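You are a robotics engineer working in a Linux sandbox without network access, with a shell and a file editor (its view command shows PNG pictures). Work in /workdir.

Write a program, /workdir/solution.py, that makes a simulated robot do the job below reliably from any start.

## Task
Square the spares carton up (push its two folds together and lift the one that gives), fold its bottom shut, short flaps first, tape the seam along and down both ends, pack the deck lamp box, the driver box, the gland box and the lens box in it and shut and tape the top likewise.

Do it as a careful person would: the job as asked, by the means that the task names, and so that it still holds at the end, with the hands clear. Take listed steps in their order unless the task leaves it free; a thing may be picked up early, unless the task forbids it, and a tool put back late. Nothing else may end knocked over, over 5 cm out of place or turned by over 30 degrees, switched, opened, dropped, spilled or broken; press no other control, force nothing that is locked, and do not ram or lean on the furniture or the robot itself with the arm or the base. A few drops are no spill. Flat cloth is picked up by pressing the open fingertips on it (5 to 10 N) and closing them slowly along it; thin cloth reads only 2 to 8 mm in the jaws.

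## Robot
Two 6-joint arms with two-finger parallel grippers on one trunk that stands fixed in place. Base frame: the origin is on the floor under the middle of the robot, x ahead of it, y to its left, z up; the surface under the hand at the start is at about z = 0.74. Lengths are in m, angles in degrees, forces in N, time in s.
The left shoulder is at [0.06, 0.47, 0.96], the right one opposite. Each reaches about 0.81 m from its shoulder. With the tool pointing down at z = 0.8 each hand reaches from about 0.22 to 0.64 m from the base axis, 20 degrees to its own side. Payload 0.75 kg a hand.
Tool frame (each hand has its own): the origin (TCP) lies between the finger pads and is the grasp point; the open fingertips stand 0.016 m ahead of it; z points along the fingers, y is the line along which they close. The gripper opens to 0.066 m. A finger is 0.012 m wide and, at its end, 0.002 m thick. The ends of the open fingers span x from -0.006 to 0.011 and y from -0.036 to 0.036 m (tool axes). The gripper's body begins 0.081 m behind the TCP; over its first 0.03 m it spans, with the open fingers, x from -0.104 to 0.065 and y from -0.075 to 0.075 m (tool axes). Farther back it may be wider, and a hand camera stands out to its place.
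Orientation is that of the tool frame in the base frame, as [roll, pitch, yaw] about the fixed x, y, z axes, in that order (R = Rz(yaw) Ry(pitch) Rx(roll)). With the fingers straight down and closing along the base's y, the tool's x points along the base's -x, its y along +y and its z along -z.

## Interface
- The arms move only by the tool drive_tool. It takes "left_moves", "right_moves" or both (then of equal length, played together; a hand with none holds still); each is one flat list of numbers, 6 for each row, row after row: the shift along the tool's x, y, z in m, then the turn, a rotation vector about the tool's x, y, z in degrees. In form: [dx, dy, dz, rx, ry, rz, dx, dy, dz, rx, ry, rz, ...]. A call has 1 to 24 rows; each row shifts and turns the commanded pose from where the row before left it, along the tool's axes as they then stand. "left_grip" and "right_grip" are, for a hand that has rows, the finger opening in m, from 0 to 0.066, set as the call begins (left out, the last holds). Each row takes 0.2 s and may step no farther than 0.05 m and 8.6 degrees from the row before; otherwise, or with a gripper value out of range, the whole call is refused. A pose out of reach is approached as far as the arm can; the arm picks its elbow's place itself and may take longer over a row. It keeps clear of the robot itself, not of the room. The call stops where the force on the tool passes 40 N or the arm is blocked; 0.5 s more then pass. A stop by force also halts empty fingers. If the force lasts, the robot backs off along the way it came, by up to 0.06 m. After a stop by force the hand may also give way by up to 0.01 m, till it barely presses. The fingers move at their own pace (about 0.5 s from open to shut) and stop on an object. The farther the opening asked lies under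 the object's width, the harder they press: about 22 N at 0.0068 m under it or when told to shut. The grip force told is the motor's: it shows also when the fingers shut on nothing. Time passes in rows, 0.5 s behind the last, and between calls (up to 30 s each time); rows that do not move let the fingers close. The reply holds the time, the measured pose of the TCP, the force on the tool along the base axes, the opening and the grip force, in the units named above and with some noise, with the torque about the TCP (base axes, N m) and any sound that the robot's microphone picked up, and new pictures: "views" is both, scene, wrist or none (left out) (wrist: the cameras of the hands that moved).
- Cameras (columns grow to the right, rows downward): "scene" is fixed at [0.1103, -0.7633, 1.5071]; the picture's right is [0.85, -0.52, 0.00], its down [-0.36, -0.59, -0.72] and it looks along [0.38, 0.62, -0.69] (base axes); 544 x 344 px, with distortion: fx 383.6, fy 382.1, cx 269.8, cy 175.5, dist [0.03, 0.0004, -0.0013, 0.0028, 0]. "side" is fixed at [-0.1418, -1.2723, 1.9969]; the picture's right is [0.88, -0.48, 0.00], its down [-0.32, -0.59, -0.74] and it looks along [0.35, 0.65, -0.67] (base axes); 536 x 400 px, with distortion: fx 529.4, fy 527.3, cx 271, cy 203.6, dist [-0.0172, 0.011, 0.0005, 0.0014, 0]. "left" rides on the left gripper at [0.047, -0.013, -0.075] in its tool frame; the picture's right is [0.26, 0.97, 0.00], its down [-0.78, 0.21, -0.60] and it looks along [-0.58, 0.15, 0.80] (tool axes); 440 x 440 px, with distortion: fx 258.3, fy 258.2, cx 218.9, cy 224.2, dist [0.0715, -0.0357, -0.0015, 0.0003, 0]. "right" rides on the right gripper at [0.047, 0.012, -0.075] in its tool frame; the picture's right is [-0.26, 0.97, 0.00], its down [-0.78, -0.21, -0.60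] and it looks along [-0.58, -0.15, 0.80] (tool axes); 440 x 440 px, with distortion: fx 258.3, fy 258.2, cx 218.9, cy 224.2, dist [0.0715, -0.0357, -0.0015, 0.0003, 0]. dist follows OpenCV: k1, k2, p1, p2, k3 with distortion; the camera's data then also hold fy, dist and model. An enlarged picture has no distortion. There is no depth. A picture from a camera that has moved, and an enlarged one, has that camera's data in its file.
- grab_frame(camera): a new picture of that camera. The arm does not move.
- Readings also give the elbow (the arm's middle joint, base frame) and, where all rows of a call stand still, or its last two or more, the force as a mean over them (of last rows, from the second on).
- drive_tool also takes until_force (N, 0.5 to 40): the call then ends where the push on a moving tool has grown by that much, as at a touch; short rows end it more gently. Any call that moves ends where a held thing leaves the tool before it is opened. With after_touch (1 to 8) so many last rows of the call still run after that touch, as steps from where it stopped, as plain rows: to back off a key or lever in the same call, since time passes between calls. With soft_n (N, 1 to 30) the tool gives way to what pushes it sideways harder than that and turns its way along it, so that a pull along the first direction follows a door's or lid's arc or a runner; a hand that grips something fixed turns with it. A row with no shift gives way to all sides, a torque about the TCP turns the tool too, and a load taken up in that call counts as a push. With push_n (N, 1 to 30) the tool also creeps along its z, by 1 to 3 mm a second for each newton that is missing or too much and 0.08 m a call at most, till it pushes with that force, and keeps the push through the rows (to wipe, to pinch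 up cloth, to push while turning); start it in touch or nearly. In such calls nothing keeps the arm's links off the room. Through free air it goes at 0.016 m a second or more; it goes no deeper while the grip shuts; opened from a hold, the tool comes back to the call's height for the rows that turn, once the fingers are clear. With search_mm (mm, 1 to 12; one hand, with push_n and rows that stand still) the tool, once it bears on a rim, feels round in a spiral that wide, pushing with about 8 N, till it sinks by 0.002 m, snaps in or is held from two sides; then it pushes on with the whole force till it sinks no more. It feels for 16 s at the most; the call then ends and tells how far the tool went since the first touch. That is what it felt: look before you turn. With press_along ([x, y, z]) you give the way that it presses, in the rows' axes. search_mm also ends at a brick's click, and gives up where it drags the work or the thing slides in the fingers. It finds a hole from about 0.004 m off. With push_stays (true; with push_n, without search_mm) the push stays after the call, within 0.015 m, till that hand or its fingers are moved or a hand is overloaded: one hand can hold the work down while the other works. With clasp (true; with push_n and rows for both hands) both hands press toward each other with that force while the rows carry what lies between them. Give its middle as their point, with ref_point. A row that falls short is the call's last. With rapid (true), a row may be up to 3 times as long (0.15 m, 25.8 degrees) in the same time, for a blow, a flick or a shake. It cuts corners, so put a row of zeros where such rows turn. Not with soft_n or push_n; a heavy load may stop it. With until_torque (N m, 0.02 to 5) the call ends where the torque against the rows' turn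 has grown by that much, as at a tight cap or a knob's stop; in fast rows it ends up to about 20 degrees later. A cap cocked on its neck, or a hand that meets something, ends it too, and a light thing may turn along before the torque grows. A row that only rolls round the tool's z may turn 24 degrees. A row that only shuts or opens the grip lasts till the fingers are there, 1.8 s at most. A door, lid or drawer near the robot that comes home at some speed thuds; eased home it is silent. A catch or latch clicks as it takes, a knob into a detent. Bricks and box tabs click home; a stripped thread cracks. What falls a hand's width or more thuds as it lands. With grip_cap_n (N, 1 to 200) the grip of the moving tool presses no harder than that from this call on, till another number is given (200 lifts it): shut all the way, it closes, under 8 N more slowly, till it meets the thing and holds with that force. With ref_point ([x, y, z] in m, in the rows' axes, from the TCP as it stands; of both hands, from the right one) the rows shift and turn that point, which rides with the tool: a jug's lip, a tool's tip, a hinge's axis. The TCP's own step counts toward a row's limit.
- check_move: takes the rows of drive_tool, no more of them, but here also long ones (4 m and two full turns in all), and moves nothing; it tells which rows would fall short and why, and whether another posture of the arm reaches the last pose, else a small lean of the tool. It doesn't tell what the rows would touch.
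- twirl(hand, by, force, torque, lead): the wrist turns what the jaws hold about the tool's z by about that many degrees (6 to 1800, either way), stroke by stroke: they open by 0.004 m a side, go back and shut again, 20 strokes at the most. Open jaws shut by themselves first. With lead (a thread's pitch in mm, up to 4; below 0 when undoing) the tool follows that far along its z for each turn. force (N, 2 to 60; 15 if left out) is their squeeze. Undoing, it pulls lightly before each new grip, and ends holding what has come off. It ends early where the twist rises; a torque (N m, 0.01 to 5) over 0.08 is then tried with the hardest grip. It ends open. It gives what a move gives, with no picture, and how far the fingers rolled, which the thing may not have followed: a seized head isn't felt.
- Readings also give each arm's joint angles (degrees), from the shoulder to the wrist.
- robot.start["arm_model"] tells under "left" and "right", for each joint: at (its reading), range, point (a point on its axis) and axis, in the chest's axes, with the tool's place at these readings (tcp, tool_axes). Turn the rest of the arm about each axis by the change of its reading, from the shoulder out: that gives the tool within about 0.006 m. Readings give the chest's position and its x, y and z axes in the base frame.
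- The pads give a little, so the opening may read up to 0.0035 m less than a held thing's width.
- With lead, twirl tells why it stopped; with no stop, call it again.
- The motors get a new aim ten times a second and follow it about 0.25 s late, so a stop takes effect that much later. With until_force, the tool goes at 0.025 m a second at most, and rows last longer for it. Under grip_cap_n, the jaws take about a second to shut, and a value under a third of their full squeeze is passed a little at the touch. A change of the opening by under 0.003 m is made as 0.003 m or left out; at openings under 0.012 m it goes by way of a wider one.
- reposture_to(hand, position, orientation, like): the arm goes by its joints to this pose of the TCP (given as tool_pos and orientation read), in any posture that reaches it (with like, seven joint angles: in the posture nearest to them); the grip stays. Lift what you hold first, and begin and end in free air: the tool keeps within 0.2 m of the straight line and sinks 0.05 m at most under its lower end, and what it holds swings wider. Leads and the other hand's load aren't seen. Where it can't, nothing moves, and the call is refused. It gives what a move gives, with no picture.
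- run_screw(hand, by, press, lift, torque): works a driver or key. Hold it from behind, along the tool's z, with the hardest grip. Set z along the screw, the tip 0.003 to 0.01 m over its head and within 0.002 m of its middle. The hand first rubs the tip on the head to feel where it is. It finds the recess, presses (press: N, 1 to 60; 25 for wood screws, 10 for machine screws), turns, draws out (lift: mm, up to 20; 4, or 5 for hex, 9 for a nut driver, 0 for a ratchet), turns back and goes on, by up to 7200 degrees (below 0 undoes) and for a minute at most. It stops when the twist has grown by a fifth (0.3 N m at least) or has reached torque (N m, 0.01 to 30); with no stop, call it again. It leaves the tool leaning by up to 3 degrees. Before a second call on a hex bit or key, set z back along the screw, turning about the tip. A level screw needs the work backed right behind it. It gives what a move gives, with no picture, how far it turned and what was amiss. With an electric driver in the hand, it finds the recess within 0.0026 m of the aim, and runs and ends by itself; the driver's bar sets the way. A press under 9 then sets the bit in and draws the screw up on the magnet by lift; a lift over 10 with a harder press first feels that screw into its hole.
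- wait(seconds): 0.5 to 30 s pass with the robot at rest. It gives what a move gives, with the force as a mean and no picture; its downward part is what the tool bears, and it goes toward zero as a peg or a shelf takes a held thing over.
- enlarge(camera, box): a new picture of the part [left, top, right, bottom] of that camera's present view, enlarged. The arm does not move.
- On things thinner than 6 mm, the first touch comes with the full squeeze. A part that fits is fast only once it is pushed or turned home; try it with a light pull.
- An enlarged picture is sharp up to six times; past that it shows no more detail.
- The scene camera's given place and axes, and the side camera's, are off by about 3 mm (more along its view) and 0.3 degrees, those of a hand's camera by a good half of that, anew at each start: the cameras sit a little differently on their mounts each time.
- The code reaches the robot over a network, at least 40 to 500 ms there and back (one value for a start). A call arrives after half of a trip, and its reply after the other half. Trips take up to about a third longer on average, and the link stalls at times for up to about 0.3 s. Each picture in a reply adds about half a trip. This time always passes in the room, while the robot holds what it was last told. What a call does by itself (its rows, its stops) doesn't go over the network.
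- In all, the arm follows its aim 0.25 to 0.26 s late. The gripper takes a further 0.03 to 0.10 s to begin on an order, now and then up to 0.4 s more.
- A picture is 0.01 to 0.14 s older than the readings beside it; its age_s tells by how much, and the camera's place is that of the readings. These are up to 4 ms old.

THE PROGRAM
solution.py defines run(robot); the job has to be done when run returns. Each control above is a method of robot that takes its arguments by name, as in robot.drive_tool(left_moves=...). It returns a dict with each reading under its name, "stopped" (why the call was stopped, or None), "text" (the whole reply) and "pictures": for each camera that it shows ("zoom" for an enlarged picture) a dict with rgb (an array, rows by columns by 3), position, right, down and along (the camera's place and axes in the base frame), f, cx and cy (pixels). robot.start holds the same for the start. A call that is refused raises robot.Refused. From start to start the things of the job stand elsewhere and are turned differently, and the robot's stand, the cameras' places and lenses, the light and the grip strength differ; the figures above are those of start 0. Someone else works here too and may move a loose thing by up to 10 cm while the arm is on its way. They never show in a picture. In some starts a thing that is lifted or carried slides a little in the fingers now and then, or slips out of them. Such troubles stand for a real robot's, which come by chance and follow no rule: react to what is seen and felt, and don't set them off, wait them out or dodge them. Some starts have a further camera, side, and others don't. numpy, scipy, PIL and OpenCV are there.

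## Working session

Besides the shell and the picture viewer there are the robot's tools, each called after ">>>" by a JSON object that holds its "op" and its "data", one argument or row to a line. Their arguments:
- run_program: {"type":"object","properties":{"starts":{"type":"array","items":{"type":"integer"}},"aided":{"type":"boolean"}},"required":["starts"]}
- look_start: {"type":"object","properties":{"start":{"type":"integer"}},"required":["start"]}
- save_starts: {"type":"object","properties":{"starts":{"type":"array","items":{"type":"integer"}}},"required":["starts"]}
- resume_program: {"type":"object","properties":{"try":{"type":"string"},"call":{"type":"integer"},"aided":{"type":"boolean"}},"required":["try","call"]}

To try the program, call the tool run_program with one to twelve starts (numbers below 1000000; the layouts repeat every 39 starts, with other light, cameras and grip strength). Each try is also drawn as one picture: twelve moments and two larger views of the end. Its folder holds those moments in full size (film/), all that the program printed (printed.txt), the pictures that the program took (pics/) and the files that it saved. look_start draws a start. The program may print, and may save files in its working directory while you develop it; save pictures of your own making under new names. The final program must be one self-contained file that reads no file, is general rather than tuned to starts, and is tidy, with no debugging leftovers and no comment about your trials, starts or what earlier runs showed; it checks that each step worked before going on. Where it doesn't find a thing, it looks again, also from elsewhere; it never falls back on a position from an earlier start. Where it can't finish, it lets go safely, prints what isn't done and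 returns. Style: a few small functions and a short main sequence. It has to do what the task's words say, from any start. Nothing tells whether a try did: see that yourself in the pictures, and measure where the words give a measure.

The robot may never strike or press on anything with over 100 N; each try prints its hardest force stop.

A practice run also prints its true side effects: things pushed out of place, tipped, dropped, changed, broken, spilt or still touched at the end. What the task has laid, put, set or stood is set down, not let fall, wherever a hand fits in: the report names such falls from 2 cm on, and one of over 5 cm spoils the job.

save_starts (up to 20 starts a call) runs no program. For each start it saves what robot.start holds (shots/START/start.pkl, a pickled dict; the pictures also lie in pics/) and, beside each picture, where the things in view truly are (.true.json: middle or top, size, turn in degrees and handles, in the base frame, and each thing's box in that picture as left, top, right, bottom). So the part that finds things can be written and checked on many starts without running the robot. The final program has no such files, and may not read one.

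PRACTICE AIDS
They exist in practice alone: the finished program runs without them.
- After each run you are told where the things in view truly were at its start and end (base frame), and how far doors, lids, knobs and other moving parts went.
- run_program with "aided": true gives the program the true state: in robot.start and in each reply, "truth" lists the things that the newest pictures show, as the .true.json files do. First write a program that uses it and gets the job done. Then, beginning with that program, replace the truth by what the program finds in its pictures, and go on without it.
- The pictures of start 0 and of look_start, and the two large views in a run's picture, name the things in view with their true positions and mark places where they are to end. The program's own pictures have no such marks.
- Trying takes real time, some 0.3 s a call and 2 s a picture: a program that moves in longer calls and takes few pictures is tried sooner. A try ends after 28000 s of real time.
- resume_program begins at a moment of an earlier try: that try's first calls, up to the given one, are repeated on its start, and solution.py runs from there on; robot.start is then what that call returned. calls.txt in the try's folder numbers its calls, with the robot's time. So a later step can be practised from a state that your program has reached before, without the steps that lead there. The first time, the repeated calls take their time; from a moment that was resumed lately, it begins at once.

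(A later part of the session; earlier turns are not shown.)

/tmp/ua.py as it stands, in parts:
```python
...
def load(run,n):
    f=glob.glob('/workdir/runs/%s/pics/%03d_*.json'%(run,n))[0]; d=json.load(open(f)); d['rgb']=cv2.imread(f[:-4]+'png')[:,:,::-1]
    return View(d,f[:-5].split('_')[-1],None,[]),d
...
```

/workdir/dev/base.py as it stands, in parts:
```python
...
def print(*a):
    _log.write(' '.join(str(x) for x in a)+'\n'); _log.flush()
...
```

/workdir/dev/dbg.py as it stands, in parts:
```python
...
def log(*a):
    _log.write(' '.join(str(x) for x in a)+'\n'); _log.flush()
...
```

```bash
cd /workdir; python3 - <<'E'
import pickle,cv2,numpy as np
ims=[]
for n in (551,552,701,702,890,891):
    d=pickle.load(open('runs/098_start1088/look%03d.pkl'%n,'rb')); im=np.ascontiguousarray(d['pic']['rgb'][:,:,::-1])
    im=cv2.resize(im[130:350,110:350],None,fx=2,fy=2,interpolation=cv2.INTER_CUBIC); cv2.putText(im,str(n),(3,20),0,0.6,(0,255,255),1); ims.append(im)
cv2.imwrite('pics/t.png',np.vstack([np.hstack(ims[0::2]),np.hstack(ims[1::2])]))
E
```

```text
(no output)
```

View /workdir/pics/t.png

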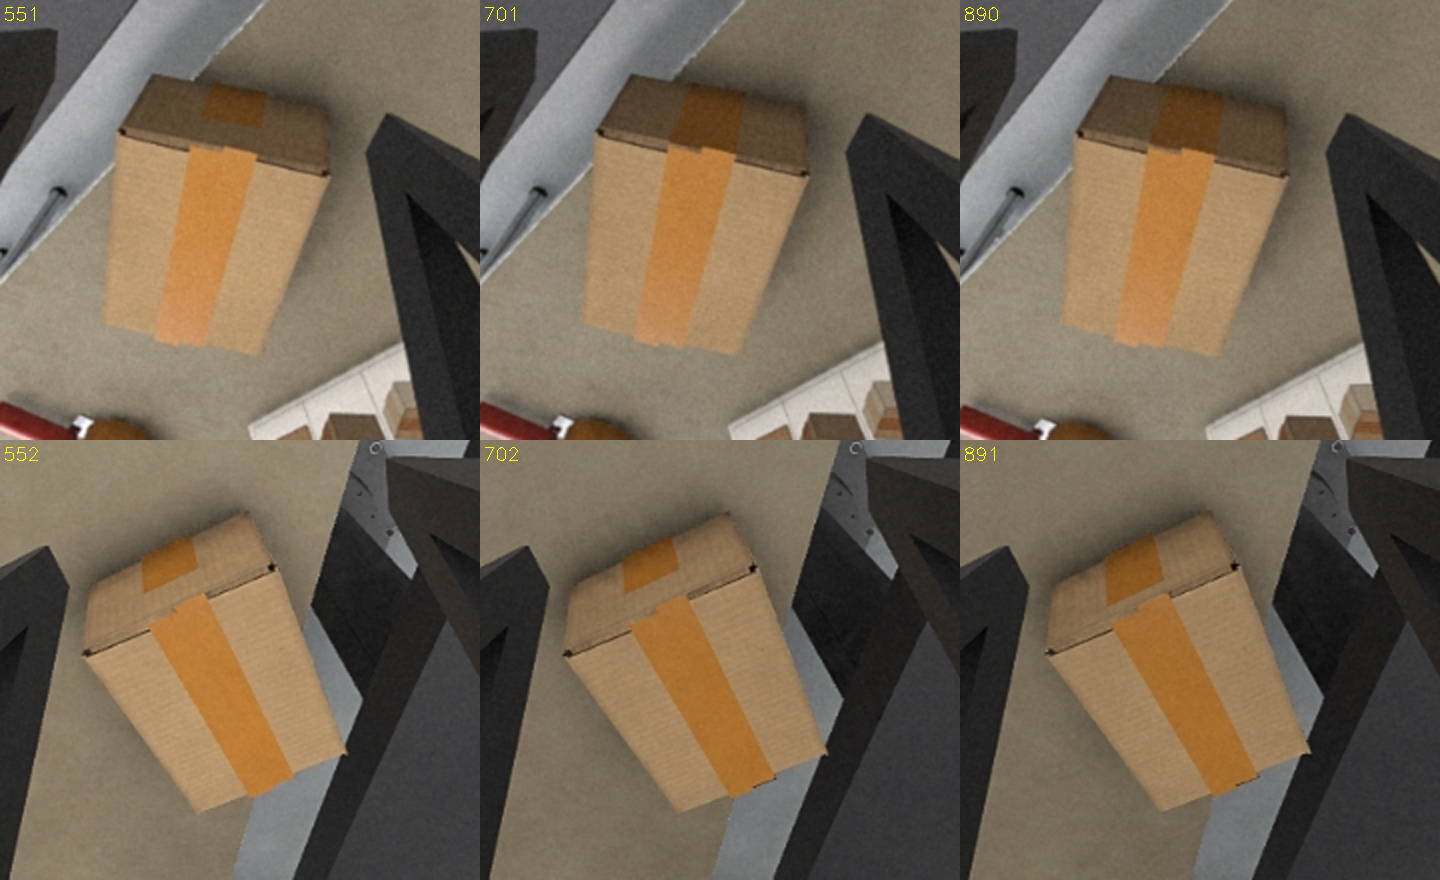

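```bash
cd /workdir; cat > /tmp/lat.py <<'E'
import re,glob,sys
for run in sys.argv[1:]:
  for f in sorted(glob.glob('/workdir/runs/%s_start*/log.txt'%run)):
    rows=[];st=None
    for l in open(f):
        m=re.match(r'\s+g#(\d+) (-?\d+)/(-?\d+) \[(-?\d+),(-?\d+),(-?\d+)\] l(-?\d+) y(-?\d+) t(-?\d+).* w([\d.]+) (.*?)\|',l)
        if m: rows.append([float(x) for x in m.groups()[:10]]+[m.group(11)])
        if l.startswith('  round'): st=l.split()[1:]
        if 'taped#' in l and rows:
            pre=[r for r in rows if r[1]==-170]
            first=[r for r in rows if r[1]<-100 and r[2]<=0 and r[6]<-40]
            after=[r for r in rows if r[2]==20][:1]
            far=[r for r in rows if r[2]==-13]
            top=[r for r in rows if r[1]==98][-1:]
            F=lambda R:' '.join('%d%s'%(r[4],'r' if 'rip' in r[10] else '') for r in R)
            print(f.split('/')[3][4:],st,'pre',F(pre[-1:]),'| first',F(first),'| after',F(after),'| top',F(top),'| far',' '.join('%d@%d'%(r[4],r[5]) for r in far),'|',l.split(None,1)[1].strip())
            rows=[]
E
python3 /tmp/lat.py 098
```

```text
start1079 ['1', '0'] pre 2 | first 4 2 3 4 5r | after 13r | top -3r | far -4@-49 -7@-58 | True [1. 1. 1.]
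start1079 ['3', '0'] pre 6 | first 7 8 9 9 9 10r | after 18r | top -2r | far 0@-37 -1@-44 -3@-53 | True [1. 1. 1.]
start1084 ['1', '0'] pre 2 | first 2 2 3 6 5r | after 17r | top 6r | far 6@-36 3@-44 3@-54 | True [1. 1. 1.]
start1084 ['3', '0'] pre -1 | first -1 1 3 4 2 2r | after 12r | top 0r | far 11@-32 8@-41 7@-49 5@-57 | True [1. 1. 1.]
start1088 ['1', '0'] pre 5 | first 7 7 7 7 6 8r | after 15r | top 1r | far 7@-34 5@-42 6@-52 | True [1. 1. 1.]
start1088 ['3', '0'] pre 5 | first 6 7 6 7 9 9 12r | after 17 | top 3r | far 17@-45 17@-49 15@-57 | False [1.   0.12 0.  ]
start1088 ['3', '1'] pre 3 | first 5 6 8 8 10 8 9r 8 15 17 18 | after 18 | top 5r | far 15@-42 13@-46 12@-54 | False [1. 1. 0.]
start1088 ['3', '2'] pre 3 | first 11 13 14 15 15 15 16 16r 18 18 18 22 | after 24 | top 3r | far 14@-43 12@-50 10@-56 | False [1.  1.  0.5]
start11 ['1', '0'] pre 1 | first 0 1 1 0 0 1 2r | after 14r | top 0r | far -3@-38 -5@-46 -6@-51 -7@-58 | True [1. 1. 1.]
start11 ['3', '0'] pre 3 | first 4 5 5 4 7 6 7r | after 16r | top 2r | far 10@-46 7@-50 6@-58 | True [1. 1. 1.]
start1127 ['1', '0'] pre 4 | first 4 3 4 4 5 6 7r | after 16r | top 4r | far 6@-26 4@-33 2@-41 0@-47 0@-52 | True [1. 1. 1.]
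start1127 ['3', '0'] pre 3 | first 0 3 6 4 4 6 6r | after 17r | top 4r | far 10@-29 9@-37 8@-45 7@-50 5@-58 | True [1. 1. 1.]
start14 ['1', '0'] pre 2 | first 1 2 1 3 2 3 3r | after 19r | top 4r | far 0@-38 -1@-44 -4@-50 | True [1. 1. 1.]
start14 ['1', '0'] pre -14r | first  | after  | top  | far  | False [0.48 0.   0.  ]
start14 ['3', '0'] pre 5 | first 2 4 3 3 5 6r | after 20r | top 1r | far 7@-40 6@-48 4@-54 | True [1. 1. 1.]
start17 ['1', '0'] pre 1 | first 2 3 2 2 3 3r | after 10r | top -3r | far -8@-30 -8@-38 -8@-41 -8@-48 -7@-49 | True [1. 1. 1.]
start17 ['3', '0'] pre -3 | first -4 1 1 1 1 4r | after 1r | top -6r | far -3@-35 -4@-43 -8@-49 -9@-56 | True [1. 1. 1.]
start22 ['1', '0'] pre 2 | first 3 3 3 2 2 4 5 6r | after 13r | top 0r | far 0@-37 -2@-48 -1@-54 | True [1. 1. 1.]
start22 ['3', '0'] pre 3 | first 3 4 5 4 6 5 8 8r | after 17r | top 2r | far 5@-29 4@-38 5@-46 6@-55 | True [1. 1. 1.]
start24 ['1', '0'] pre 7 | first 6 9 9 9 9 8r | after 17r | top 2r | far -3@-36 -5@-43 -6@-51 -8@-53 -9@-60 | True [1. 1. 1.]
start24 ['3', '0'] pre 2 | first 4 4 4 6 6 8r | after 12r | top 0r | far 3@-33 1@-41 3@-49 2@-54 | True [1. 1. 1.]
start4 ['1', '0'] pre 0 | first 1 2 1 4 5r | after 14r | top -4r | far -3@-34 -7@-41 -8@-50 | True [1. 1. 1.]
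start4 ['3', '0'] pre 1 | first 0 2 1 4 3 6r | after 14r | top -6r | far 3@-40 2@-45 1@-56 | True [1. 1. 1.]
start9 ['1', '0'] pre 2 | first 3 3 3 2 4 4 4r | after 21r | top 2r | far 0@-30 -3@-37 -4@-47 -5@-51 -6@-57 | True [1. 1. 1.]
start9 ['3', '0'] pre -1 | first 2 5 6 6 7 6r | after 11r | top 1r | far 2@-27 4@-37 5@-43 3@-50 2@-54 | True [1. 1. 1.]
```

```bash
cd /workdir; for r in 087 088 089 090 091 092 093 094 095 097; do for f in runs/${r}_start*/log.txt; do [ -f $f ] && grep -E "across |taped#" $f | sed 's/.*| across/across/' | paste - - 2>/dev/null | sed "s|^|$(echo $f | cut -d/ -f2) |" | cut -c1-170; done; done | grep -v "across *taped" | head -120
```

```text
090_start171 across 4 0 -2 -1 -2 1 0 10 0 1 3 4 5 -3	  taped#321 True [1. 1. 1.]
090_start174 across 4 2 4 5 14 3 2 4 2 3 2	  taped#319 False [1. 0. 1.]
090_start174 across 1 -2 2 1 4 3 5 17 18 5 4 5 2 3	  taped#384 False [1.   0.12 1.  ]
090_start174 across 1 -2 0 1 2 16 17 7 6 5 2 3 2	  taped#449 True [1. 1. 1.]
090_start174 across -2 0 1 -0 3 4 16 17 2 -0 3 5 3 1 -1 3 1 -2 12	  taped#702 True [1. 1. 1.]
090_start188 across 7 1 3 4 3 4 10 -0 1 -0 -1 -2 -5 -12 -14 -13 5	  taped#312 True [1. 1. 1.]
090_start188 across 5 7 8 9 10 9 10 23 3 6 0 2 3 1 17	  taped#559 True [1. 1. 1.]
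090_start190 across 7 2 -0 2 3 5 15 2 3 1 -0 1	  taped#288 False [1.   0.12 1.  ]
090_start190 across 6 7 6 5 8 13 14 2 1 -1 -3 -6 -7 -8 9	  taped#355 True [1. 1. 1.]
090_start190 across 7 8 10 17 2 3 0 -2 5 3 1 16	  taped#597 True [1. 1. 1.]
094_start1014 across 7 0 -1 0 -1 -0 1 0 1 5 -2 2 3 1 2 3 -0 -2 -3 -1 1 18	  taped#332 True [1. 1. 1.]
094_start1014 across 6 1 -1 2 1 2 3 7 -3 1 3 2 3 1 0 -2 -3 7	  taped#664 True [1. 1. 1.]
094_start1021 across 7 -1 -3 -2 -0 -2 0 1 -1 12 -0 1 2 -1 -8 -13 -19 -18 -19 -16 -12 -11 11	  taped#343 True [1. 1. 1.]
094_start1028 across 6 3 5 6 7 14 13 1 4 3 4 -2 -3 -5 14	  taped#311 True [1. 1. 1.]
094_start1028 across 3 -0 4 5 4 12 1 3 2 3 2 5 3 16	  taped#655 True [1. 1. 1.]
094_start1029 across 4 3 6 7 4 5 6 7 18 4 2 1 3 0 -2 15	  taped#308 True [1. 1. 1.]
094_start1029 across 3 -1 -5 -4 -2 -1 -0 14 2 4 3 -0 1 11 10 9 21	  taped#639 True [1. 1. 1.]
094_start1036 across 5 -2 0 2 0 1 2 -1 11 3 1 2 1 -2 18	  taped#276 True [1. 1. 1.]
094_start1036 across 4 7 5 7 8 9 15 3 2 -1 -3 -2 1 4 13	  taped#628 True [1. 1. 1.]
094_start1038 across 5 8 9 10 9 10 12 3 1 4 2 1 -2 -4 -5 15	  taped#349 True [1. 1. 1.]
094_start1038 across 8 -1 2 3 2 4 9 -1 2 4 2 3 2 6 4 2 0 -1 11	  taped#676 True [1. 1. 1.]
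094_start1040 across 17 6 5 7 5 8 7 9 10 5 6 1 2 -5 -6 -9 -5 -6 17	  taped#318 True [1. 1. 1.]
094_start1041 across 6 5 3 6 5 6 7 11 3 2 5 6 7 5 3 1 -1 -2 9	  taped#335 True [1. 1. 1.]
094_start1046 across 8 1 -2 -0 0 1 -2 -1 2 -0 2 -0 -5 -9 -10 -8 -6 -5 -3 14	  taped#344 True [1. 1. 1.]
094_start1048 across 3 4 5 7 12 -1 1 0 1 2 1 -3 -6 -7 5	
094_start1050 across 6 1 -1 3 2 19 20 1 4 3 4 1 -6 -7 13	  taped#307 True [1. 1. 1.]
094_start1050   taped#680 False [0.43 0.   0.  ]	across 6 1 -1 2 1 0 4 18 3 2 4 0 4 3 5 3 15
094_start1050   taped#750 True [1. 1. 1.]	
094_start1052 across 13 6 3 7 6 7 12 3 4 2 -0 1 -4 -7 -8 -10 9	  taped#347 True [1. 1. 1.]
094_start1052 across 13 4 5 6 5 6 5 4 -5 -8 -6 -7 -5 -6 -13	  taped#689 False [1.   0.25 1.  ]
094_start1052 across 13 4 2 5 3 5 6 9 3 2 3 2 0 3 1 11	  taped#777 True [1. 1. 1.]
095_start10 across 5 3 4 3 4 3 2 13 1 3 -2 -4 -12 -15 -11 -9 -8 -6 -5 21	  taped#310 True [1. 1. 1.]
095_start10 across 0 2 3 4 3 4 3 8 2 3 2 0 -1 0 -2 -3 -7 -5 11	  taped#577 True [1. 1. 1.]
095_start1046 across 8 1 0 -1 -0 1 3 0 1 3 -2 1 -1 -8 -10 -11 -8 -6 -3 14	  taped#333 True [1. 1. 1.]
095_start1048 across 6 0 1 2 4 3 4 15 2 4 3 2 1 -4 -6 -7 8	  taped#282 True [1. 1. 1.]
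095_start1048 across 5 0 -0 1 2 3 13 1 2 1 -1 -9 -16 -3 -4 -3 -2 -1 -0 -26	  taped#570 False [1.   0.12 1.  ]
095_start1048 across 3 5 6 5 6 7 8 13 16 4 3 4 0 -1 -2 3 0 -0 8	  taped#639 True [1. 1. 1.]
095_start12 across 31 13 1 3 2 1 3 2 5 20 0 2 3 2 0 4 2 18	  taped#359 True [1. 1. 1.]
095_start12 across 9 -0 -1 2 3 4 6 5 -0 1 6 8 -6 -7 -15 -10 -9 -6 -5 -3 -34	  taped#627 False [1.   0.12 1.  ]
095_start12 across -4 -3 -1 -0 1 3 1 2 -0 -1 2 4 2 3 5 1 0 -2 -3 7	  taped#707 True [1. 1. 1.]
095_start16 across 4 2 1 2 3 13 14 0 1 0 2 1 -2 -4 -6 -7 6	  taped#327 True [1. 1. 1.]
095_start16 across 2 3 4 5 4 6 17 2 3 1 2 1 2 4 5 4 1 8	  taped#703 True [1. 1. 1.]
095_start19 across 23 7 2 -2 -1 -0 1 2 4 -1 -2 1 3 4 3 2 4 3 4 1 4 24	  taped#324 True [1. 1. 1.]
095_start19 across 25 10 3 2 3 4 6 7 9 12 2 7 5 3 4 1 -1 11	  taped#635 True [1. 1. 1.]
095_start2 across 4 3 2 6 5 6 10 1 0 1 2 -1 -4 -6 -7 -8 5	  taped#298 True [1. 1. 1.]
095_start2 across -1 -2 -1 0 2 3 2 10 1 0 1 2 1 0 3 1 -1 -2 7	  taped#774 True [1. 1. 1.]
095_start21 across 4 2 7 5 6 7 8 5 -1 1 3 2 1 3 -1 -4 -7 10	  taped#277 True [1. 1. 1.]
095_start21 across 1 4 6 5 3 4 3 4 15	  taped#595 True [1. 1. 1.]
095_start23 across -1 -2 -1 0 -1 1 3 20 1 3 1 0 -2 -5 -6 7	  taped#308 True [1. 1. 1.]
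095_start23 across 1 2 3 6 5 13 14 4 2 1 2 1 -2 8	  taped#563 True [1. 1. 1.]
095_start25 across 14 3 4 3 4 6 7 8 10 12 13 9 12 13 11 13 34	  taped#272 True [1. 1. 1.]
095_start25 across -0 0 1 0 3 2 3 6 1 2 0 4 1 -1 -2 -4 8	  taped#541 True [1. 1. 1.]
095_start5 across 13 4 -1 0 1 2 3 5 6 1 2 -3 -6 -10 -11 -9 6	  taped#403 True [1. 1. 1.]
095_start5 across 19 3 4 5 6 7 10 1 4 1 2 -0 -1 -2 4	  taped#855 True [1. 1. 1.]
095_start8 across 13 1 -0 6 3 5 7 18 2 4 2 1 -3 -4 -7 -6 12	  taped#300 True [1. 1. 1.]
095_start8 across 8 2 3 5 8 7 8 14 2 3 1 -0 -2 -1 7 6 3 18	  taped#627 True [1. 1. 1.]
097_start1071 across 110 100 95 94 95 91	
097_start1079 across 99 90 86 85 87 79	
097_start1080 across 4 -17 -32 -35 -36 -50	
097_start1081 across 2 -1 -3 -7 -11	
097_start1084 across 60 55 51 52 53	
097_start1088 across 84 73 66 59	
```

```bash
cd /workdir; sed -n '500,513p' runs/098_start1088/calls.txt | cut -c1-250; python3 - <<'E'
import pickle
H=pickle.load(open('/workdir/runs/098_start1088/hist.pkl','rb'))
print(H[500].keys())
E
cat dev/dbg.py | head -80; cat dev/aid.py; cat dev/mk.sh
```

```text
500 882.5 s drive_tool
501 883.3 s drive_tool
502 886.5 s drive_tool
503 887.5 s drive_tool
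504 887.7 s grab_frame
505 890.2 s drive_tool
506 891.4 s drive_tool
507 892.3 s drive_tool
508 893.1 s drive_tool
509 893.9 s drive_tool
510 894.8 s drive_tool
511 895.6 s drive_tool
512 901.1 s drive_tool
513 906.5 s drive_tool
dict_keys(['t', 'n', 'left', 'right', 'used', 'q', 'F', 'arms', 'mem', 'T'])


# ---- DEV
import glob, json, pickle, copy, os, sys, traceback
np.set_printoptions(precision=3,suppress=True,linewidth=170)
_log=open('log.txt','w')
def log(*a):
    _log.write(' '.join(str(x) for x in a)+'\n'); _log.flush()
def truth(r):
    return {t['name'].replace('spares carton ',''):t for t in r.get('truth',[])}
def state(r):
    T=truth(r); o=[]
    for k,v in sorted(T.items()):
        if 'now' in v and abs(v['now'])>2 and k!='back wall' and not (k=='left wall' and 'right wall' in T): o.append('%s %.0f'%(''.join(w[0] for w in k.split()),v['now']))
    c=T.get('spares carton')
    return '| '+' '.join(o)+(' c%s y%d t%d'%(str(c['centre']).replace(' ',''),c['yaw'],c['tilt']) if c else '')
def mm(v): return str(np.round(np.array(v)*1e3).astype(int).tolist()).replace(' ','')
class Dev(Rig):
    quiet=True; tag=''
    def __init__(s,robot):
        super().__init__(robot); s.hist=[]; s.T={}; s.mem={}; s.n=0; s.used=[]
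        r=s.reading
        if r['t']>0:
            best=None
            for f in sorted(glob.glob('../*/hist.pkl'))[::-1][:60]:
                for e in pickle.load(open(f,'rb')):
                    d=abs(e['t']-r['t'])*0.01+sum(np.abs(np.array(r[h+'_tool_pos'])-e[h]).sum() for h in HANDS)
                    if best is None or d<=best[0]+1e-9 and (f==best[2] or d<best[0]-1e-9): best=(d,e,f)
            e=best[1]; log('resumed %.4f'%best[0],best[2],'call',e['n']); s.mem=e['mem']; s.T=e['T']; s.n=e['n']
            for h in HANDS: s.arms[h].__dict__.update(e['arms'][h])
        s.note()
    def note(s):
        r=s.reading; s.T.update(truth(r))
        s.hist.append(copy.deepcopy(dict(t=r['t'],n=s.n,left=r['left_tool_pos'],right=r['right_tool_pos'],used=s.used,q={h:np.delete(r[h+'_joint angles'],2) for h in HANDS},F={h:r[h+'_ft_force']+r[h+'_ft_torque'] for h in HANDS},arms={h:s.arms[h].__dict__ for h in HANDS},mem=s.mem,T=s.T)))
    def flush(s): pickle.dump(s.hist,open('hist.pkl','wb'))
    def call(s,name,**k):
        try: r=super().call(name,**k)
        except s.robot.Refused as e: 'no way' in str(e) or log('   ! refused',str(e)[:160]); raise
        s.n+=1; s.T.update(truth(r))
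        for l in r['text'].split('\n'):
            if 'reach' in l or 'sound' in l or 'hear' in l and l.replace('rip','').replace('snap','').strip(' ,')!='heard:': log('   ! #%d'%s.n,l[:150])
        if name=='wait': s.note()
        return r
    def tell(s,hands,what=''):
        r=s.reading; s.used=list(hands); s.note()
        if not s.quiet or r['stopped']: log('#%d%s'%(s.n,what),*['%s%s e%s F%s%s'%(h[0].upper(),mm(s.at(h)[0]),mm(s.at(h)[0]-s.goal(h)[0]),mm(s.force(h)/1e3),'' if s.width(h)>0.065 else ' w%.0f'%(s.width(h)*1e3)) for h in hands],(r['stopped'] or '')[:170],state(r))
    def move(s,**k):
        for h in HANDS:
            if h in k:
                m=leeway(h,[s.goal(h)]+(k[h] if isinstance(k[h],list) else [k[h]]),s.arms[h].q)
                if m<2: log('   ! leeway',h,m)
        try: super().move(**k)
        finally: s.tell([h for h in HANDS if h in k])
    def swing(s,hand,q):
        try: super().swing(hand,q)
        finally:
            if s.hist[-1]['n']!=s.n: s.tell([hand],' jump')
        d=joints_in(s.reading,hand)+s.arms[hand].errors[:6]-q
        if np.abs(d).max()>5: log('   ! swing off',d.round())
    def look(s,camera):
        r=s.robot.grab_frame(camera=camera); s.T.update(truth(r)); s.n+=1
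        v=q=None
        if camera in HANDS: q=joints_in(s.reading,camera); v=View(r['pictures'][camera],camera,q,s.arms[camera].casts); v.correct(s.arms[camera].errors)
        pickle.dump(dict(cam=camera,pic=r['pictures'][camera],q=q,errors=None if q is None else s.arms[camera].errors,T=s.T,n=s.n,mem=s.mem,tag=s.tag,hands={h:s.at(h) for h in HANDS}),open('look%03d.pkl'%s.n,'wb'))
        return v
    def sv(s,n,r,c='zoom'):
        p=r['pictures'][c]
        cv2.imwrite(n+'.png', p['rgb'][:,:,::-1])
        json.dump({k:(v.tolist() if hasattr(v,'tolist') else v) for k,v in p.items() if k!='rgb'},open(n+'.json','w'))
    def snap(s,n,cam):
        r=s.robot.grab_frame(camera=cam); s.n+=1; s.sv(n,r,cam); s.T.update(truth(r)); return r
    def zoom(s,n,cam,P,half=0.2):
        c=s.mem.get(cam) if cam in ('scene','side') else None
        if c is None:
            c=s.robot.grab_frame(camera=cam)['pictures'][cam]; s.n+=1
            if cam in ('scene','side'): s.mem[cam]={**c,'rgb':np.zeros(c['rgb'].shape[:2]+(0,))}
        d=np.array(P,float)-c['position']; z=d@c['along']
        u,v=c['cx']+c['f']*(d@c['right'])/z, c['cy']+c['f']*(d@c['down'])/z
        H,W=c['rgb'].shape[:2]; half=min(half*c['f']/norm(d),W/2); hh=half*H/W
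        u=min(max(u,half),W-half); v=min(max(v,hh),H-hh)
def true_carton(b,stance):
    l,r=vec(*b.T['left wall']['centre']),vec(*b.T['right wall']['centre'])
    return Carton(stance,*(l+r)[:2]/2,azimuth(l-r))
def gun_truth(b,G0):
    t=b.T['red tape gun']; c=vec(*t['centre']); hp=vec(*t['handles'][0])
    mk=lambda w: G0@spin(Y*w[1])@spin(vec(w[0],0,w[2]))
    def res(w):
        G=mk(w)
        return np.r_[(c+G@vec(-0.0935,-0.017,0)-hp)/0.0007,(np.degrees(np.arccos(np.clip(G[2,2],-1,1)))-t['tilt'])/0.4,wrap(azimuth(G[:,0])-t['yaw'])*np.hypot(*G[:2,0])/0.4,w/(1.5,60,3)]
    return c,mk(least_squares(res,np.ones(3)).x)
Q=[0]; RIG=[None]
def wrapf(name):
    def deco(g):
        f=globals()[name]
        globals()[name]=lambda *a,**k:g(f,*a,**k); globals()[name].__name__=name
    return deco
def safe(f):
    try: return f()
    except Exception as e: return ''
@wrapf('best_fit')
def _(f,*a,**k):
    r=f(*a,**k); Q[0]=r[1]; return r
@wrapf('spot_box')
def _(f,n,v,*a):
    p=f(n,v,*a); b=RIG[0]; t=b.T.get(n)
    log('  box#%d'%b.n,n[:4],'hover' if a and a[0] is not None else '',*(('NONE',t and t['centre']) if p is None else (mm(p[:2]),'%.0f'%p[2],'q%.2f'%Q[0],safe(lambda:'err %s %.0f t%d'%(mm(p[:2]-t['centre'][:2]),wrap(p[2]-t['yaw']-(90 if n=='gland box' else 0),90 if 'lamp' in n else 180),t['tilt'])))))
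    return p
@wrapf('spot_gun')
def _(f,v,*a):
    p=f(v,*a); b=RIG[0]; t=b.T.get('red tape gun')
    log('  gun#%d'%b.n,'hover' if a and a[0] is not None else '',*(('NONE q%.2f'%Q[0],t and t['centre']) if p is None else (mm(p[:2]),'%.0f'%p[2],'q%.2f'%Q[0],safe(lambda:'err %s %.0f'%(mm(p[:2]-t['centre'][:2]),wrap(p[2]-t['yaw']))))))
    if p is None and a and t and LENIENT: return vec(*t['centre'][:2],t['yaw'])
    return p
def tell_grip(g): z=g[1][:,2]; return '%s el%.0f'%(mm(g[0]),np.degrees(np.arctan2(-z[2],z[0])))
@wrapf('see_held_gun')
def _(f,b,c):
    try: g=f(b,c)
    except Failed:
        if not LENIENT: raise
        g=None
    if 'red tape gun' not in b.T: log('  held#%d'%b.n,tell_grip(g),'q%.2f'%Q[0]); return g
    p,R=b.at('right'); cc,G=gun_truth(b,R@GUN_GRASP[1].T); t=(G.T@(p-cc),G.T@R); rol=lambda g:R@g[1].T@(ROLLER-g[0])
    log('  held#%d'%b.n,g and tell_grip(g),'q%.2f'%Q[0],'true',tell_grip(t),g and mm(np.array([c.along,c.across,Z])@(rol(g)-rol(t))),'w%.1f'%(b.width('right')*1e3))
    return t if LENIENT and (g is None or norm(rol(g)-rol(t))>0.015) else g
@wrapf('see_flat')
def _(f,b,c):
    c=f(b,c); t=b.T.get('spares carton')
    log('  flat#%d'%b.n,mm(c.place[:2]),'%.1f'%c.az,'q%.2f'%Q[0],safe(lambda:'err %s %.1f'%(mm(c.place[:2]-t['centre'][:2]),wrap(c.az-t['yaw']-180)))); return c
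@wrapf('see_carton')
def _(f,b,*e):
    c=f(b,*e); t=safe(lambda:true_carton(b,c.stance))
    log('  carton#%d'%b.n,c.stance,mm(c.place[:2]),'%.1f'%c.az,np.round(c.flaps if c.stance%2 else c.shear).astype(int),'q%.2f'%Q[0],t and 'err %s %.1f'%(mm(c.place[:2]-t.place[:2]),c.az-t.az),state(dict(truth=b.T.values())).split(' c[')[0]); return c
@wrapf('is_taped')
def _(f,b,c):
    r=f(b,c); log('  taped#%d'%b.n,r,np.round(b.shares,2)); return r
def true_roller(b,c):
    cc,G=gun_truth(b,b.at('right')[1]@GUN_GRASP[1].T); t=true_carton(b,c.stance)
    return np.array([t.along,t.across,Z])@(cc+G@ROLLER-t.at(0,0,t.rim+0.002)),np.degrees(np.arcsin(G[2,2]))
@wrapf('off_seam')
def _(f,v,c,p):
    b=RIG[0]; r=None; b.mem['roller']=p; pickle.dump((c.stance,c.place,p),open('roller%03d.pkl'%b.n,'wb'))
    try: r=f(v,c,p); return r
    finally: log('  off#%d'%b.n,r and round(r*1e3),'seam %.0f/%.2f tape %.0f/%.2f'%tuple(vec(*v.scores)*(1e3,1,1e3,1)),safe(lambda:'true %s %.0f'%(mm(true_roller(b,c)[0]),true_roller(b,c)[1])))
@wrapf('tried')
def _(f,b,step,*a):
    log(' >#%d t%.0f'%(b.n,b.reading['t']),getattr(step,'__name__','carry'),*[x for x in a if isinstance(x,str)]); return f(b,step,*a)
@wrapf('clear_hands')
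def _(f,b): log('  CLEAR',sys.exc_info()[1]); return f(b)
@wrapf('tape_second_end')
def _(f,b,r):
    f(b,r); log('  ends',b.heard[-40:])
_nudge=Roller.nudge
def _n2(s,along=0.0,height=0.0):
    r=_nudge(s,along,height); NUD.append('%.0f/%.0f%s%s'%(s.row[0]*1e3,s.row[1]*1e3,'r' if r else '',' w%.1f'%(s.rig.width('right')*1e3) if s.rig.width('right')>0.0223 else '')); return r
Roller.nudge=_n2; NUD=[]
@wrapf('return_gun')
def _(f,b): log('  nudges',', '.join(NUD),'| across',*ACR); NUD.clear(); ACR.clear(); return f(b)
_go=Roller.go; ACR=[]
def _g2(s,*a,**k):
    r=_go(s,*a,**k); x=safe(lambda:'%.0f'%(true_roller(s.rig,s.carton)[0][1]*1e3))
    if not ACR or ACR[-1]!=x: ACR.append(x)
    return r
Roller.go=_g2
LENIENT=False
def cur(b): return Carton(*b.mem['c'])
def keep(b,c): b.mem['c']=(c.stance,*c.place,c.shear,*c.flaps)
def s_cal(b):
    p=calibrate(b); t=b.T.get('spares carton'); keep(b,Carton(LYING,*p+(0,0,90),-90))
    log('  flat',mm(p[:2]),safe(lambda:'err %s %.1f'%(mm(p[:2]-t['centre'][:2]),p[2]-t['yaw']-90)))
def PL(b): return Places(b.mem['edge'])
def s_park(b): b.mem['edge']=find_table_edge(b); log('  edge %.3f'%b.mem['edge']); park_boxes(b,PL(b))
def stage(f,*a):
    def s(b): keep(b,f(b,cur(b),*[getattr(PL(b),n) if n else PL(b) for n in a]))
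    s.__name__=f.__name__; return s
@wrapf('boxes_inside')
def _(f,b,c):
    r=f(b,c); log('  inside#%d'%b.n,len(r),np.round(list(b.shares.values()),3)); return r
def s_packed(b):
    c=true_carton(b,UPRIGHT)
    for m in BOXES:
        d=vec(*b.T[m]['centre'])-c.at(0,0,0); log('   ',m[:4],mm((d@c.along,d@c.across,d[2])),round(wrap(b.T[m]['yaw']-c.az,90)),b.T[m]['tilt'])
ALL=[s_cal,s_park,stage(open_up,'squaring'),stage(turn_over,'bottom_up'),stage(bring,'taping'),stage(fold_shut,'taping'),stage(tape,'taping'),
     stage(turn_over,'on_side','upright'),stage(bring,'packing'),stage(pack_boxes,''),lambda b:safe(lambda:s_packed(b)),stage(bring,'taping'),stage(fold_shut,'taping'),stage(tape,'taping')]
def gun_state(b): t=b.T['red tape gun']; return '%s y%d t%d h%s'%(mm(t['centre']),t['yaw'],t['tilt'],mm(t['handles'][0]))
@wrapf('spot_handle')
def _(f,vs,near):
    r=f(vs,near); b=RIG[0]; pickle.dump(near,open('near%03d.pkl'%b.n,'wb'))
    log('  handle#%d'%b.n,mm(near),r and '%s %s zz%.2f q%.2f'%(mm(r[0]),r[1][:,0].round(2),r[1][2,2],Q[0]),r and safe(lambda:'err %s'%mm(r[0]-0.0045*r[1][:,0]-b.T['red tape gun']['handles'][0])),safe(lambda:gun_state(b))); return r
@wrapf('fetch_gun')
def _(f,b,*h):
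    try: return f(b,*h)
    finally: log('  fetched#%d'%b.n,safe(lambda:gun_state(b)))
#!/bin/bash
cd /workdir; (cat dev/core.py dev/sight.py dev/survey.py dev/things.py dev/find.py dev/steps.py dev/job.py dev/dbg.py dev/aid.py; cat) > solution.py; python3 -m py_compile solution.py
```

```bash
cd /workdir; grep -n "class Rig" -A260 dev/core.py
```

```text
252:class Rig:
253-    """Both arms, moved through poses in the base frame."""
254-
255-    def __init__(self, robot):
256-        self.robot, self.reading, self.heard = robot, robot.start, ""
257-        self.arms = {hand: Arm(hand, robot.start) for hand in HANDS}
258-
259-    def call(self, name, **arguments):
260-        self.reading = getattr(self.robot, name)(**arguments)
261-        self.heard += "".join(line for line in self.reading["text"].splitlines() if "heard" in line)
262-        return self.reading
263-
264-    def goal(self, hand):
265-        return self.arms[hand].goal
266-
267-    def at(self, hand):
268-        return self.arms[hand].truly(self.reading)
269-
270-    def force(self, hand):
271-        return vec(*self.reading[hand + "_ft_force"])
272-
273-    def width(self, hand):
274-        return self.reading[hand + "_width"]
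275-
276-    def holds(self, hand):
277-        return self.arms[hand].taken_from is not None and self.width(hand) > 0.015
278-
279-    def release(self, hand, width=OPEN):
280-        self.arms[hand].load, self.arms[hand].taken_from = NO_LOAD, None
281-        with suppress(Failed):
282-            self.grip(**{hand: width})
283-
284-    def check(self, *hands):
285-        """Fail if the last call didn't run to its end; the hands then start anew from where they are."""
286-        if self.reading["stopped"] or "out of reach" in self.reading["text"]:
287-            for hand in HANDS if self.reading["stopped"] else hands:
288-                self.arms[hand].reset(self.reading)
289-            raise Failed(f"a move was cut short ({self.reading['stopped'] or 'out of reach'})")
290-
291-    def rows_to(self, commands):
292-        count = max(steps_between(self.arms[hand].sent, pose, 0.049, 8.5) for hand, pose in commands.items())
293-        legs = {hand: blend(self.arms[hand].sent, pose, count) for hand, pose in commands.items()}
294-        return [{hand: self.arms[hand].row_to(leg[i]) for hand, leg in legs.items()} for i in range(count)]
295-
296-    def play(self, rows, **extra):
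297-        for i in range(0, len(rows), 24):
298-            self.call("drive_tool", **{hand + "_moves": [v for row in rows[i:i + 24] for v in row[hand]]
299-                                       for hand in rows[0]}, **extra)
300-            self.check(*rows[0])
301-
302-    def move(self, step=0.04, turn=7.5, rest=0, grips=None, squeeze=None, **paths):
303-        """Take the named hands through their poses together."""
304-        paths, rows = {hand: path if isinstance(path, list) else [path] for hand, path in paths.items()}, []
305-        for hand, path in paths.items():
306-            if leeway(hand, [self.goal(hand)] + path, self.arms[hand].q) == -360:
307-                raise Failed(f"a place is out of the {hand} arm's reach")
308-        for i in range(max(map(len, paths.values()))):
309-            ends = {hand: path[min(i, len(path) - 1)] for hand, path in paths.items()}
310-            count = max(steps_between(self.goal(hand), end, step, turn) for hand, end in ends.items())
311-            for poses in zip(*[blend(self.goal(hand), end, count) for hand, end in ends.items()]):
312-                rows += self.rows_to({hand: self.arms[hand].command(pose) for hand, pose in zip(ends, poses)})
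313-        self.play(rows + [{hand: [0.0] * 6 for hand in paths}] * rest, **({"grip_cap_n": squeeze} if squeeze else {}),
314-                  **{hand + "_grip": width for hand, width in (grips or {}).items()})
315-
316-    def shift(self, step=0.04, **shifts):
317-        self.move(step=step, **{hand: moved(self.goal(hand), by) for hand, by in shifts.items()})
318-
319-    def grip(self, squeeze=200, **widths):
320-        self.move(rest=2 if squeeze == 200 else 6, grips=widths, squeeze=squeeze, **{hand: self.goal(hand) for hand in widths})
321-
322-    def settle(self, tolerance=0.002, **poses):
323-        """Take out what the readings still show between the hands and these poses."""
324-        for _ in range(2):
325-            errors = {hand: pose[0] - self.at(hand)[0] for hand, pose in poses.items()}
326-            errors = {hand: np.clip(e, (-0.015, -0.015, -0.003), 0.015) for hand, e in errors.items() if norm(e) > tolerance}
327-            if errors:
328-                self.shift(**errors)
329-
330-    def strain(self, hand):
331-        """How hard the hand bears down, by its force or by how far it is held up; 1 is a firm touch."""
332-        return vec(self.force(hand)[2] / 8, (self.at(hand)[0][2] - self.goal(hand)[0][2]) / 0.005)
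333-
334-    def bear(self, **paths):
335-        """Take the hands through their poses, as much higher or lower as makes them bear on what is there."""
336-        self.move(step=0.012, **{hand: up(path[0], 0.009) for hand, path in paths.items()})
337-        lifts, free = dict.fromkeys(paths, 0.0065), {hand: self.strain(hand) for hand in paths}
338-        for poses in zip(*paths.values()):
339-            while True:
340-                self.move(step=0.02, turn=4, **{hand: up(pose, lifts[hand]) for hand, pose in zip(paths, poses)})
341-                strains = {hand: (self.strain(hand) - free[hand]).max() for hand in paths}
342-                light = [hand for hand in paths if strains[hand] < 1 and lifts[hand] > -0.016]
343-                lifts = {hand: lift + (-0.0025 if hand in light else 0.0025 * (strains[hand] > 2.2)) for hand, lift in lifts.items()}
344-                if not light:
345-                    break
346-
347-    def push_along(self, **paths):
348-        """Take the hands through their poses against a resistance, leading them by as much as they lag."""
349-        leads = {hand: np.zeros(3) for hand in paths}
350-        for poses in zip(*paths.values()):
351-            for _ in range(3):
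352-                self.move(step=0.012, turn=4, **{hand: moved(pose, leads[hand]) for hand, pose in zip(paths, poses)})
353-                lags = {hand: pose[0] - self.at(hand)[0] for hand, pose in zip(paths, poses)}
354-                for hand, lag in lags.items():
355-                    lead = leads[hand] + lag / max(1, norm(lag) / 0.008)
356-                    if norm(lead) < (0.035 if norm(self.force(hand)) < 19 else norm(leads[hand])):
357-                        leads[hand] = lead
358-                if max(map(norm, lags.values())) < 0.005:
359-                    break
360-
361-    def swing(self, hand, q):
362-        """Go by the joints to these angles; in halves where the way is too curved."""
363-        ahead = copy.copy(self.arms[hand])
364-        ahead.sent = ahead.command(forward(hand, q), q)
365-        angles = Rotation.from_matrix(ahead.sent[1]).as_euler("xyz", degrees=True)
366-        try:
367-            self.call("reposture_to", hand=hand, position=ahead.sent[0].tolist(),
368-                      orientation=angles.tolist(), like=np.insert(q, 2, 0).tolist())
369-        except self.robot.Refused:
370-            if np.abs(q - self.arms[hand].q).max() < 20:
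371-                raise Failed(f"the {hand} arm can't get to a place") from None
372-            self.swing(hand, (q + self.arms[hand].q) / 2)
373-            return self.swing(hand, q)
374-        ahead.sure, self.arms[hand] = True, ahead
375-        self.check(hand)
376-
377-    def reposture(self, hand, *poses):
378-        """Go by the joints to the first pose, in the posture that suits the others."""
379-        q = best_posture(hand, poses)[1]
380-        if q is None:
381-            raise Failed(f"a place is out of the {hand} arm's reach")
382-        self.swing(hand, q)
383-
384-    def travel(self, **paths):
385-        """Take the hands through free air to their first poses, ready to follow the others."""
386-        straight = {hand: path[0] for hand, path in paths.items() if self.arms[hand].sure
387-                    and leeway(hand, [self.goal(hand), *path], self.arms[hand].q) > min(8, best_posture(hand, path)[0] - 1)}
388-        for hand in paths:
389-            if hand not in straight:
390-                self.reposture(hand, *paths[hand])
391-        try:
392-            if straight:
393-                self.move(**straight)
394-        except Failed:
395-            if self.reading["stopped"]:
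396-                raise
397-            for hand in straight:
398-                self.reposture(hand, *paths[hand])
399-
400-    def go_home(self, *hands):
401-        for hand in hands:
402-            self.travel(**{hand: [HOME[hand]]})
403-
404-    def look(self, hand):
405-        """A new picture by the open hand, with its camera where it truly is."""
406-        picture, arm = self.robot.grab_frame(camera=hand)["pictures"][hand], self.arms[hand]
407-        view = View(picture, hand, joints_in(self.reading, hand), arm.casts)
408-        view.correct(arm.errors)
409-        return view
```

```bash
cd /workdir; for s in 1088 1084 1127 1079 4 9 11 14 17 22 24; do echo "== $s"; grep -E "g#[0-9]+ (-1[0-9][0-9]/-46.*rip|100/-13)" runs/098_start$s/log.txt | sed 's/| bbf.*//' | cut -c1-120; done; cat dev/chk.py | head -60; cat /tmp/z8.py
```

```text
== 1088
   g#248 -115/-46 [-127,8,-49] l-68 y3 t5 low61 e [-7,-2,0] F [-7,2,-9] w21.9  rip 
   g#266 100/-13 [124,5,-42] l66 y-0 t16 low173 e [8,-5,2] F [7,3,-7] w24.6  rip 
   g#511 -112/-46 [-127,12,-46] l-60 y4 t5 low7 e [-9,-1,2] F [-6,1,-9] w21.9  rip 
   g#529 100/-13 [125,17,-49] l64 y-4 t15 low95 e [7,-4,2] F [9,3,-7] w25.0  
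   g#656 -112/-46 [-127,9,-45] l-60 y3 t5 low8 e [-9,-2,2] F [-7,1,-10] w21.9  rip 
   g#679 100/-13 [124,13,-46] l65 y-2 t15 low98 e [9,-4,3] F [11,4,-8] w24.8  rip 
   g#868 100/-13 [126,12,-50] l64 y-3 t15 low95 e [8,-4,3] F [9,2,-6] w25.0  
== 1084
   g#249 -118/-46 [-126,5,-46] l-68 y1 t6 low63 e [-8,-1,1] F [-8,1,-8] w21.8  rip 
   g#269 100/-13 [124,3,-44] l66 y0 t16 low173 e [7,-4,3] F [11,4,-6] w24.8  rip 
   g#505 -115/-46 [-127,2,-47] l-60 y1 t6 low6 e [-8,-1,0] F [-7,3,-3] w21.8  rip 
   g#525 100/-13 [125,8,-41] l66 y-3 t16 low101 e [9,-5,4] F [12,3,-7] w24.1  rip 
== 1127
   g#246 -112/-46 [-126,7,-50] l-68 y2 t6 low60 e [-8,-2,1] F [-8,3,-9] w22.0  rip 
   g#265 100/-13 [125,4,-33] l70 y1 t14 low178 e [11,-6,3] F [13,5,-5] w23.3  
   g#507 -112/-46 [-126,6,-48] l-60 y3 t6 low4 e [-9,-2,2] F [-7,2,-10] w22.0  rip 
   g#526 100/-13 [125,9,-37] l69 y-0 t15 low102 e [9,-6,4] F [12,4,-7] w24.0  
== 1079
   g#247 -118/-46 [-127,5,-43] l-70 y-1 t5 low62 e [-6,-1,0] F [-7,2,-9] w21.8  rip 
   g#266 100/-13 [126,-7,-58] l60 y-1 t14 low166 e [7,-4,5] F [12,3,-6] w25.5  
   g#509 -115/-46 [-127,10,-45] l-61 y1 t5 low4 e [-8,-1,0] F [-8,1,-3] w21.8  rip 
   g#528 100/-13 [124,-1,-44] l64 y-3 t15 low100 e [9,-6,4] F [11,3,-8] w24.4  rip 
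== 4
   g#244 -118/-46 [-127,5,-45] l-69 y0 t6 low62 e [-7,-1,1] F [-8,1,-10] w21.8  rip 
   g#262 100/-13 [125,-7,-41] l66 y1 t14 low176 e [6,-5,2] F [12,2,-6] w24.4  rip 
   g#499 -115/-46 [-126,6,-48] l-60 y2 t6 low4 e [-8,0,0] F [-7,2,-2] w21.8  rip 
   g#518 100/-13 [125,2,-45] l64 y-2 t14 low100 e [7,-3,5] F [9,2,-8] w24.8  
== 9
   g#239 -112/-46 [-126,4,-45] l-69 y1 t6 low61 e [-10,-1,1] F [-8,2,-8] w22.0  rip 
   g#258 100/-13 [125,-3,-37] l70 y2 t14 low175 e [8,-5,2] F [12,3,-6] w23.6  
   g#498 -115/-46 [-127,6,-48] l-61 y2 t6 low3 e [-8,-1,-1] F [-6,2,-6] w22.0  rip 
   g#516 100/-13 [126,4,-37] l69 y0 t14 low102 e [10,-5,4] F [11,2,-6] w23.6  
== 11
   g#249 -112/-46 [-126,2,-49] l-68 y1 t6 low59 e [-9,-3,0] F [-8,3,-8] w21.8  rip 
   g#267 100/-13 [124,-5,-46] l68 y2 t14 low169 e [6,-6,2] F [12,4,-5] w24.6  rip 
   g#502 -112/-46 [-127,7,-50] l-60 y3 t5 low3 e [-8,-2,1] F [-8,2,-10] w21.8  rip 
   g#520 100/-13 [125,7,-50] l66 y-2 t14 low93 e [8,-5,2] F [10,3,-8] w24.6  
== 14
   g#274 -112/-46 [-126,3,-49] l-69 y1 t7 low57 e [-9,-2,0] F [-8,3,-10] w21.8  rip 
   g#292 100/-13 [126,-1,-44] l67 y2 t14 low171 e [10,-4,3] F [11,5,-6] w24.1  rip 
   g#610 -115/-46 [-127,6,-49] l-61 y1 t7 low0 e [-7,-1,0] F [-7,2,-10] w21.8  rip 
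   g#628 100/-13 [125,6,-48] l66 y-2 t15 low95 e [8,-6,3] F [11,2,-8] w24.5  
== 17
   g#290 -115/-46 [-127,3,-41] l-70 y-0 t6 low64 e [-7,-1,0] F [-6,2,-9] w21.9  rip 
   g#309 100/-13 [125,-8,-38] l65 y2 t15 low179 e [9,-6,2] F [15,3,-6] w24.3  
   g#641 -115/-46 [-126,4,-45] l-61 y-0 t6 low6 e [-6,0,1] F [-6,2,-1] w21.9  rip 
   g#659 100/-13 [125,-4,-43] l64 y-2 t15 low102 e [9,-6,4] F [13,2,-7] w24.3  rip 
== 22
   g#249 -109/-46 [-126,6,-46] l-68 y3 t5 low62 e [-10,-3,0] F [-7,3,-8] w22.0  rip 
   g#267 100/-13 [125,-2,-48] l64 y1 t15 low170 e [7,-6,2] F [12,5,-6] w25.0  rip 
   g#511 -109/-46 [-127,8,-47] l-60 y4 t5 low6 e [-9,-1,1] F [-7,3,-9] w22.0  rip 
   g#529 100/-13 [126,4,-38] l67 y0 t15 low103 e [10,-5,4] F [10,5,-8] w24.0  
== 24
   g#243 -115/-46 [-126,8,-46] l-70 y1 t6 low59 e [-9,-1,2] F [-8,2,-9] w22.0  rip 
   g#261 100/-13 [125,-5,-43] l67 y2 t14 low173 e [9,-5,3] F [12,4,-6] w24.0  rip 
   g#505 -115/-46 [-126,8,-47] l-61 y1 t6 low3 e [-10,0,3] F [-7,3,-9] w22.0  rip 
   g#523 100/-13 [126,1,-41] l67 y-1 t15 low101 e [11,-5,5] F [12,4,-7] w24.0  rip 
import sys
for f in ('core','sight','survey','things','find','steps','job','body'): exec(open('/workdir/dev/%s.py'%f).read())
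sys.path.insert(0,'/workdir/dev'); from lay import things
from scipy.spatial import cKDTree
np.set_printoptions(precision=3,suppress=True,linewidth=170)
class R0:
    class Refused(Exception): pass
_HP={}
def hp(w):
    w=round(w,3)
    if w not in _HP: _HP[w]=hand_points(w,0.012)
    return _HP[w]
def ring(c,r,h):
    return np.array([[c[0]+r*cos(a),c[1]+r*sin(a),z] for a in range(0,360,20) for z in (-h,0,h)])
GUNP=np.vstack([ring((0.034,0.0095),0.053,0.027),ring((0.1415,-0.05),0.011,0.027),box_points((-0.1535,-0.024,-0.029,-0.007,-0.017,0.017),0.015),box_points((0.08,0.14,-0.05,-0.02,-0.027,0.027),0.015)])
def capsule(a,b,r):
    d=unit(b-a); e=unit(np.cross(d,vec(0.3,0.2,0.9))); f=np.cross(d,e)
    return np.array([a+(b-a)*s+r*(e*cos(k)+f*sin(k)) for s in np.linspace(0,1,14) for k in range(0,360,45)])
def boxdist(P,c,R,half):
    d=np.abs((P-c)@R)-half
    return (np.linalg.norm(np.maximum(d,0),axis=1)+np.minimum(d.max(1),0)).min()
class Fake(Rig):
    def __init__(s):
        s.robot=R0; s.arms={}; s.w={h:OPEN for h in HANDS}; s.S=[]; s.gun=None; s.t=0; s.obs={}; s.k=0; s.notes=[]
        for h in HANDS:
            a=Arm.__new__(Arm); a.hand=h; a.load=NO_LOAD; a.casts=[]; a.taken_from=None; a.errors=np.zeros(12); a.way=np.zeros(6); a.sure=True
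            a.q=best_posture(h,[HOME[h]])[1]; a.sent=a.command(HOME[h],a.q); s.arms[h]=a
        s.heard='rip'; s.reading={'stopped':None,'text':'','right_gripper_force':27}
    def at(s,h): return s.goal(h)
    def force(s,h): return np.zeros(3)
    def width(s,h): return s.w[h]
    def rec(s,q=None):
        qq={h:s.arms[h].q.copy() for h in HANDS}; qq.update(q or {})
        s.S.append((qq,dict(s.w),s.gun if s.arms['right'].load[0] else None,s.k))
    def rows_to(s,c): s.rec(); return super().rows_to(c)
    def move(s,**k):
        s.k+=1; s.w.update(k.get('grips') or {}); return super().move(**k)
    def strain(s,h): return vec(max(0.752+0.016-s.goal(h)[0][2],0)/0.004,0)
    def call(s,name,**k):
        if name=='drive_tool': s.t+=0.8+0.2*max(len(v) for n,v in k.items() if 'moves' in n)/6
        if name=='wait': s.t+=k['seconds']
        if name=='reposture_to':
            h=k['hand']; q=np.delete(k['like'],2); q0=s.arms[h].q; s.k+=1; s.t+=3; s.notes.append('jump %s k%d %s'%(h[0],s.k,(q-q0).round()))
            for x in np.linspace(q0,q,int(np.abs(q-q0).max()/6)+2): s.rec({h:x})
        return s.reading
    def report(s,tag,obs={},show=True,lim=0.02):
        res={}
        def put(n,v,k):
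            if n not in res or v<res[n][0]: res[n]=(v,k)
        for q,w,gun,k in s.S:
            PP={}
            for h in HANDS:
                e,wr,p,_,_,R=chain(h,q[h]); H=hp(w[h]); body=H[:,2]<-0.03
                parts={h[0].upper()+'tip':H[~body]@R.T+p,h[0].upper()+'hand':H[body]@R.T+p,h[0].upper()+'arm':np.vstack([capsule(e,wr,0.04),capsule((e+SHOULDER[h])/2,e,0.04)])}
                if h=='right' and gun is not None: parts['gun']=((GUNP-gun[0])@gun[1])@R.T+p
                PP[h]=parts
                put(h[0]+' joint',min((q[h]-JOINT_LOW).min(),(JOINT_HIGH-q[h]).min())/1000,k); put(h[0]+' reach',REACH-norm(wr-SHOULDER[h]),k)
                for n,pts in parts.items():
                    put(n+'-table',pts[:,2].min()-TABLE,k)
                    put(n+'-platform',boxdist(pts,vec(-0.12,0,0.79),np.eye(3),vec(0.3,0.65,0.04)),k)
import pickle
exec(open('/workdir/dev/chk.py').read())
h,home=pickle.load(open('/tmp/g1084.pkl','rb'))
for k in range(3):
    way=fetching_way(*h,home,k); w=way[1]; print(k,w[0],w[1][:,2],w[1][:,0]); b=Fake(); static(b,'right',way); b.report('f')
for c,edge in ((Carton(1,0.319,-0.141,117.6),0.2),(Carton(1,0.318,-0.147,113.9),0.18),(Carton(1,0.305,-0.147,118),0.18),(Carton(1,0.375,-0.12,123),0.3)):
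    b=Fake(); tumble(b,c,Places(edge).on_side); b.report('t')
for edge in (0.18,0.3):
    P=Places(edge); b=Fake(); tumble(b,Carton(0,*P.squaring),P.bottom_up); b.report('t0');  b=Fake(); tumble(b,Carton(2,*P.on_side),P.upright); b.report('t2')
```

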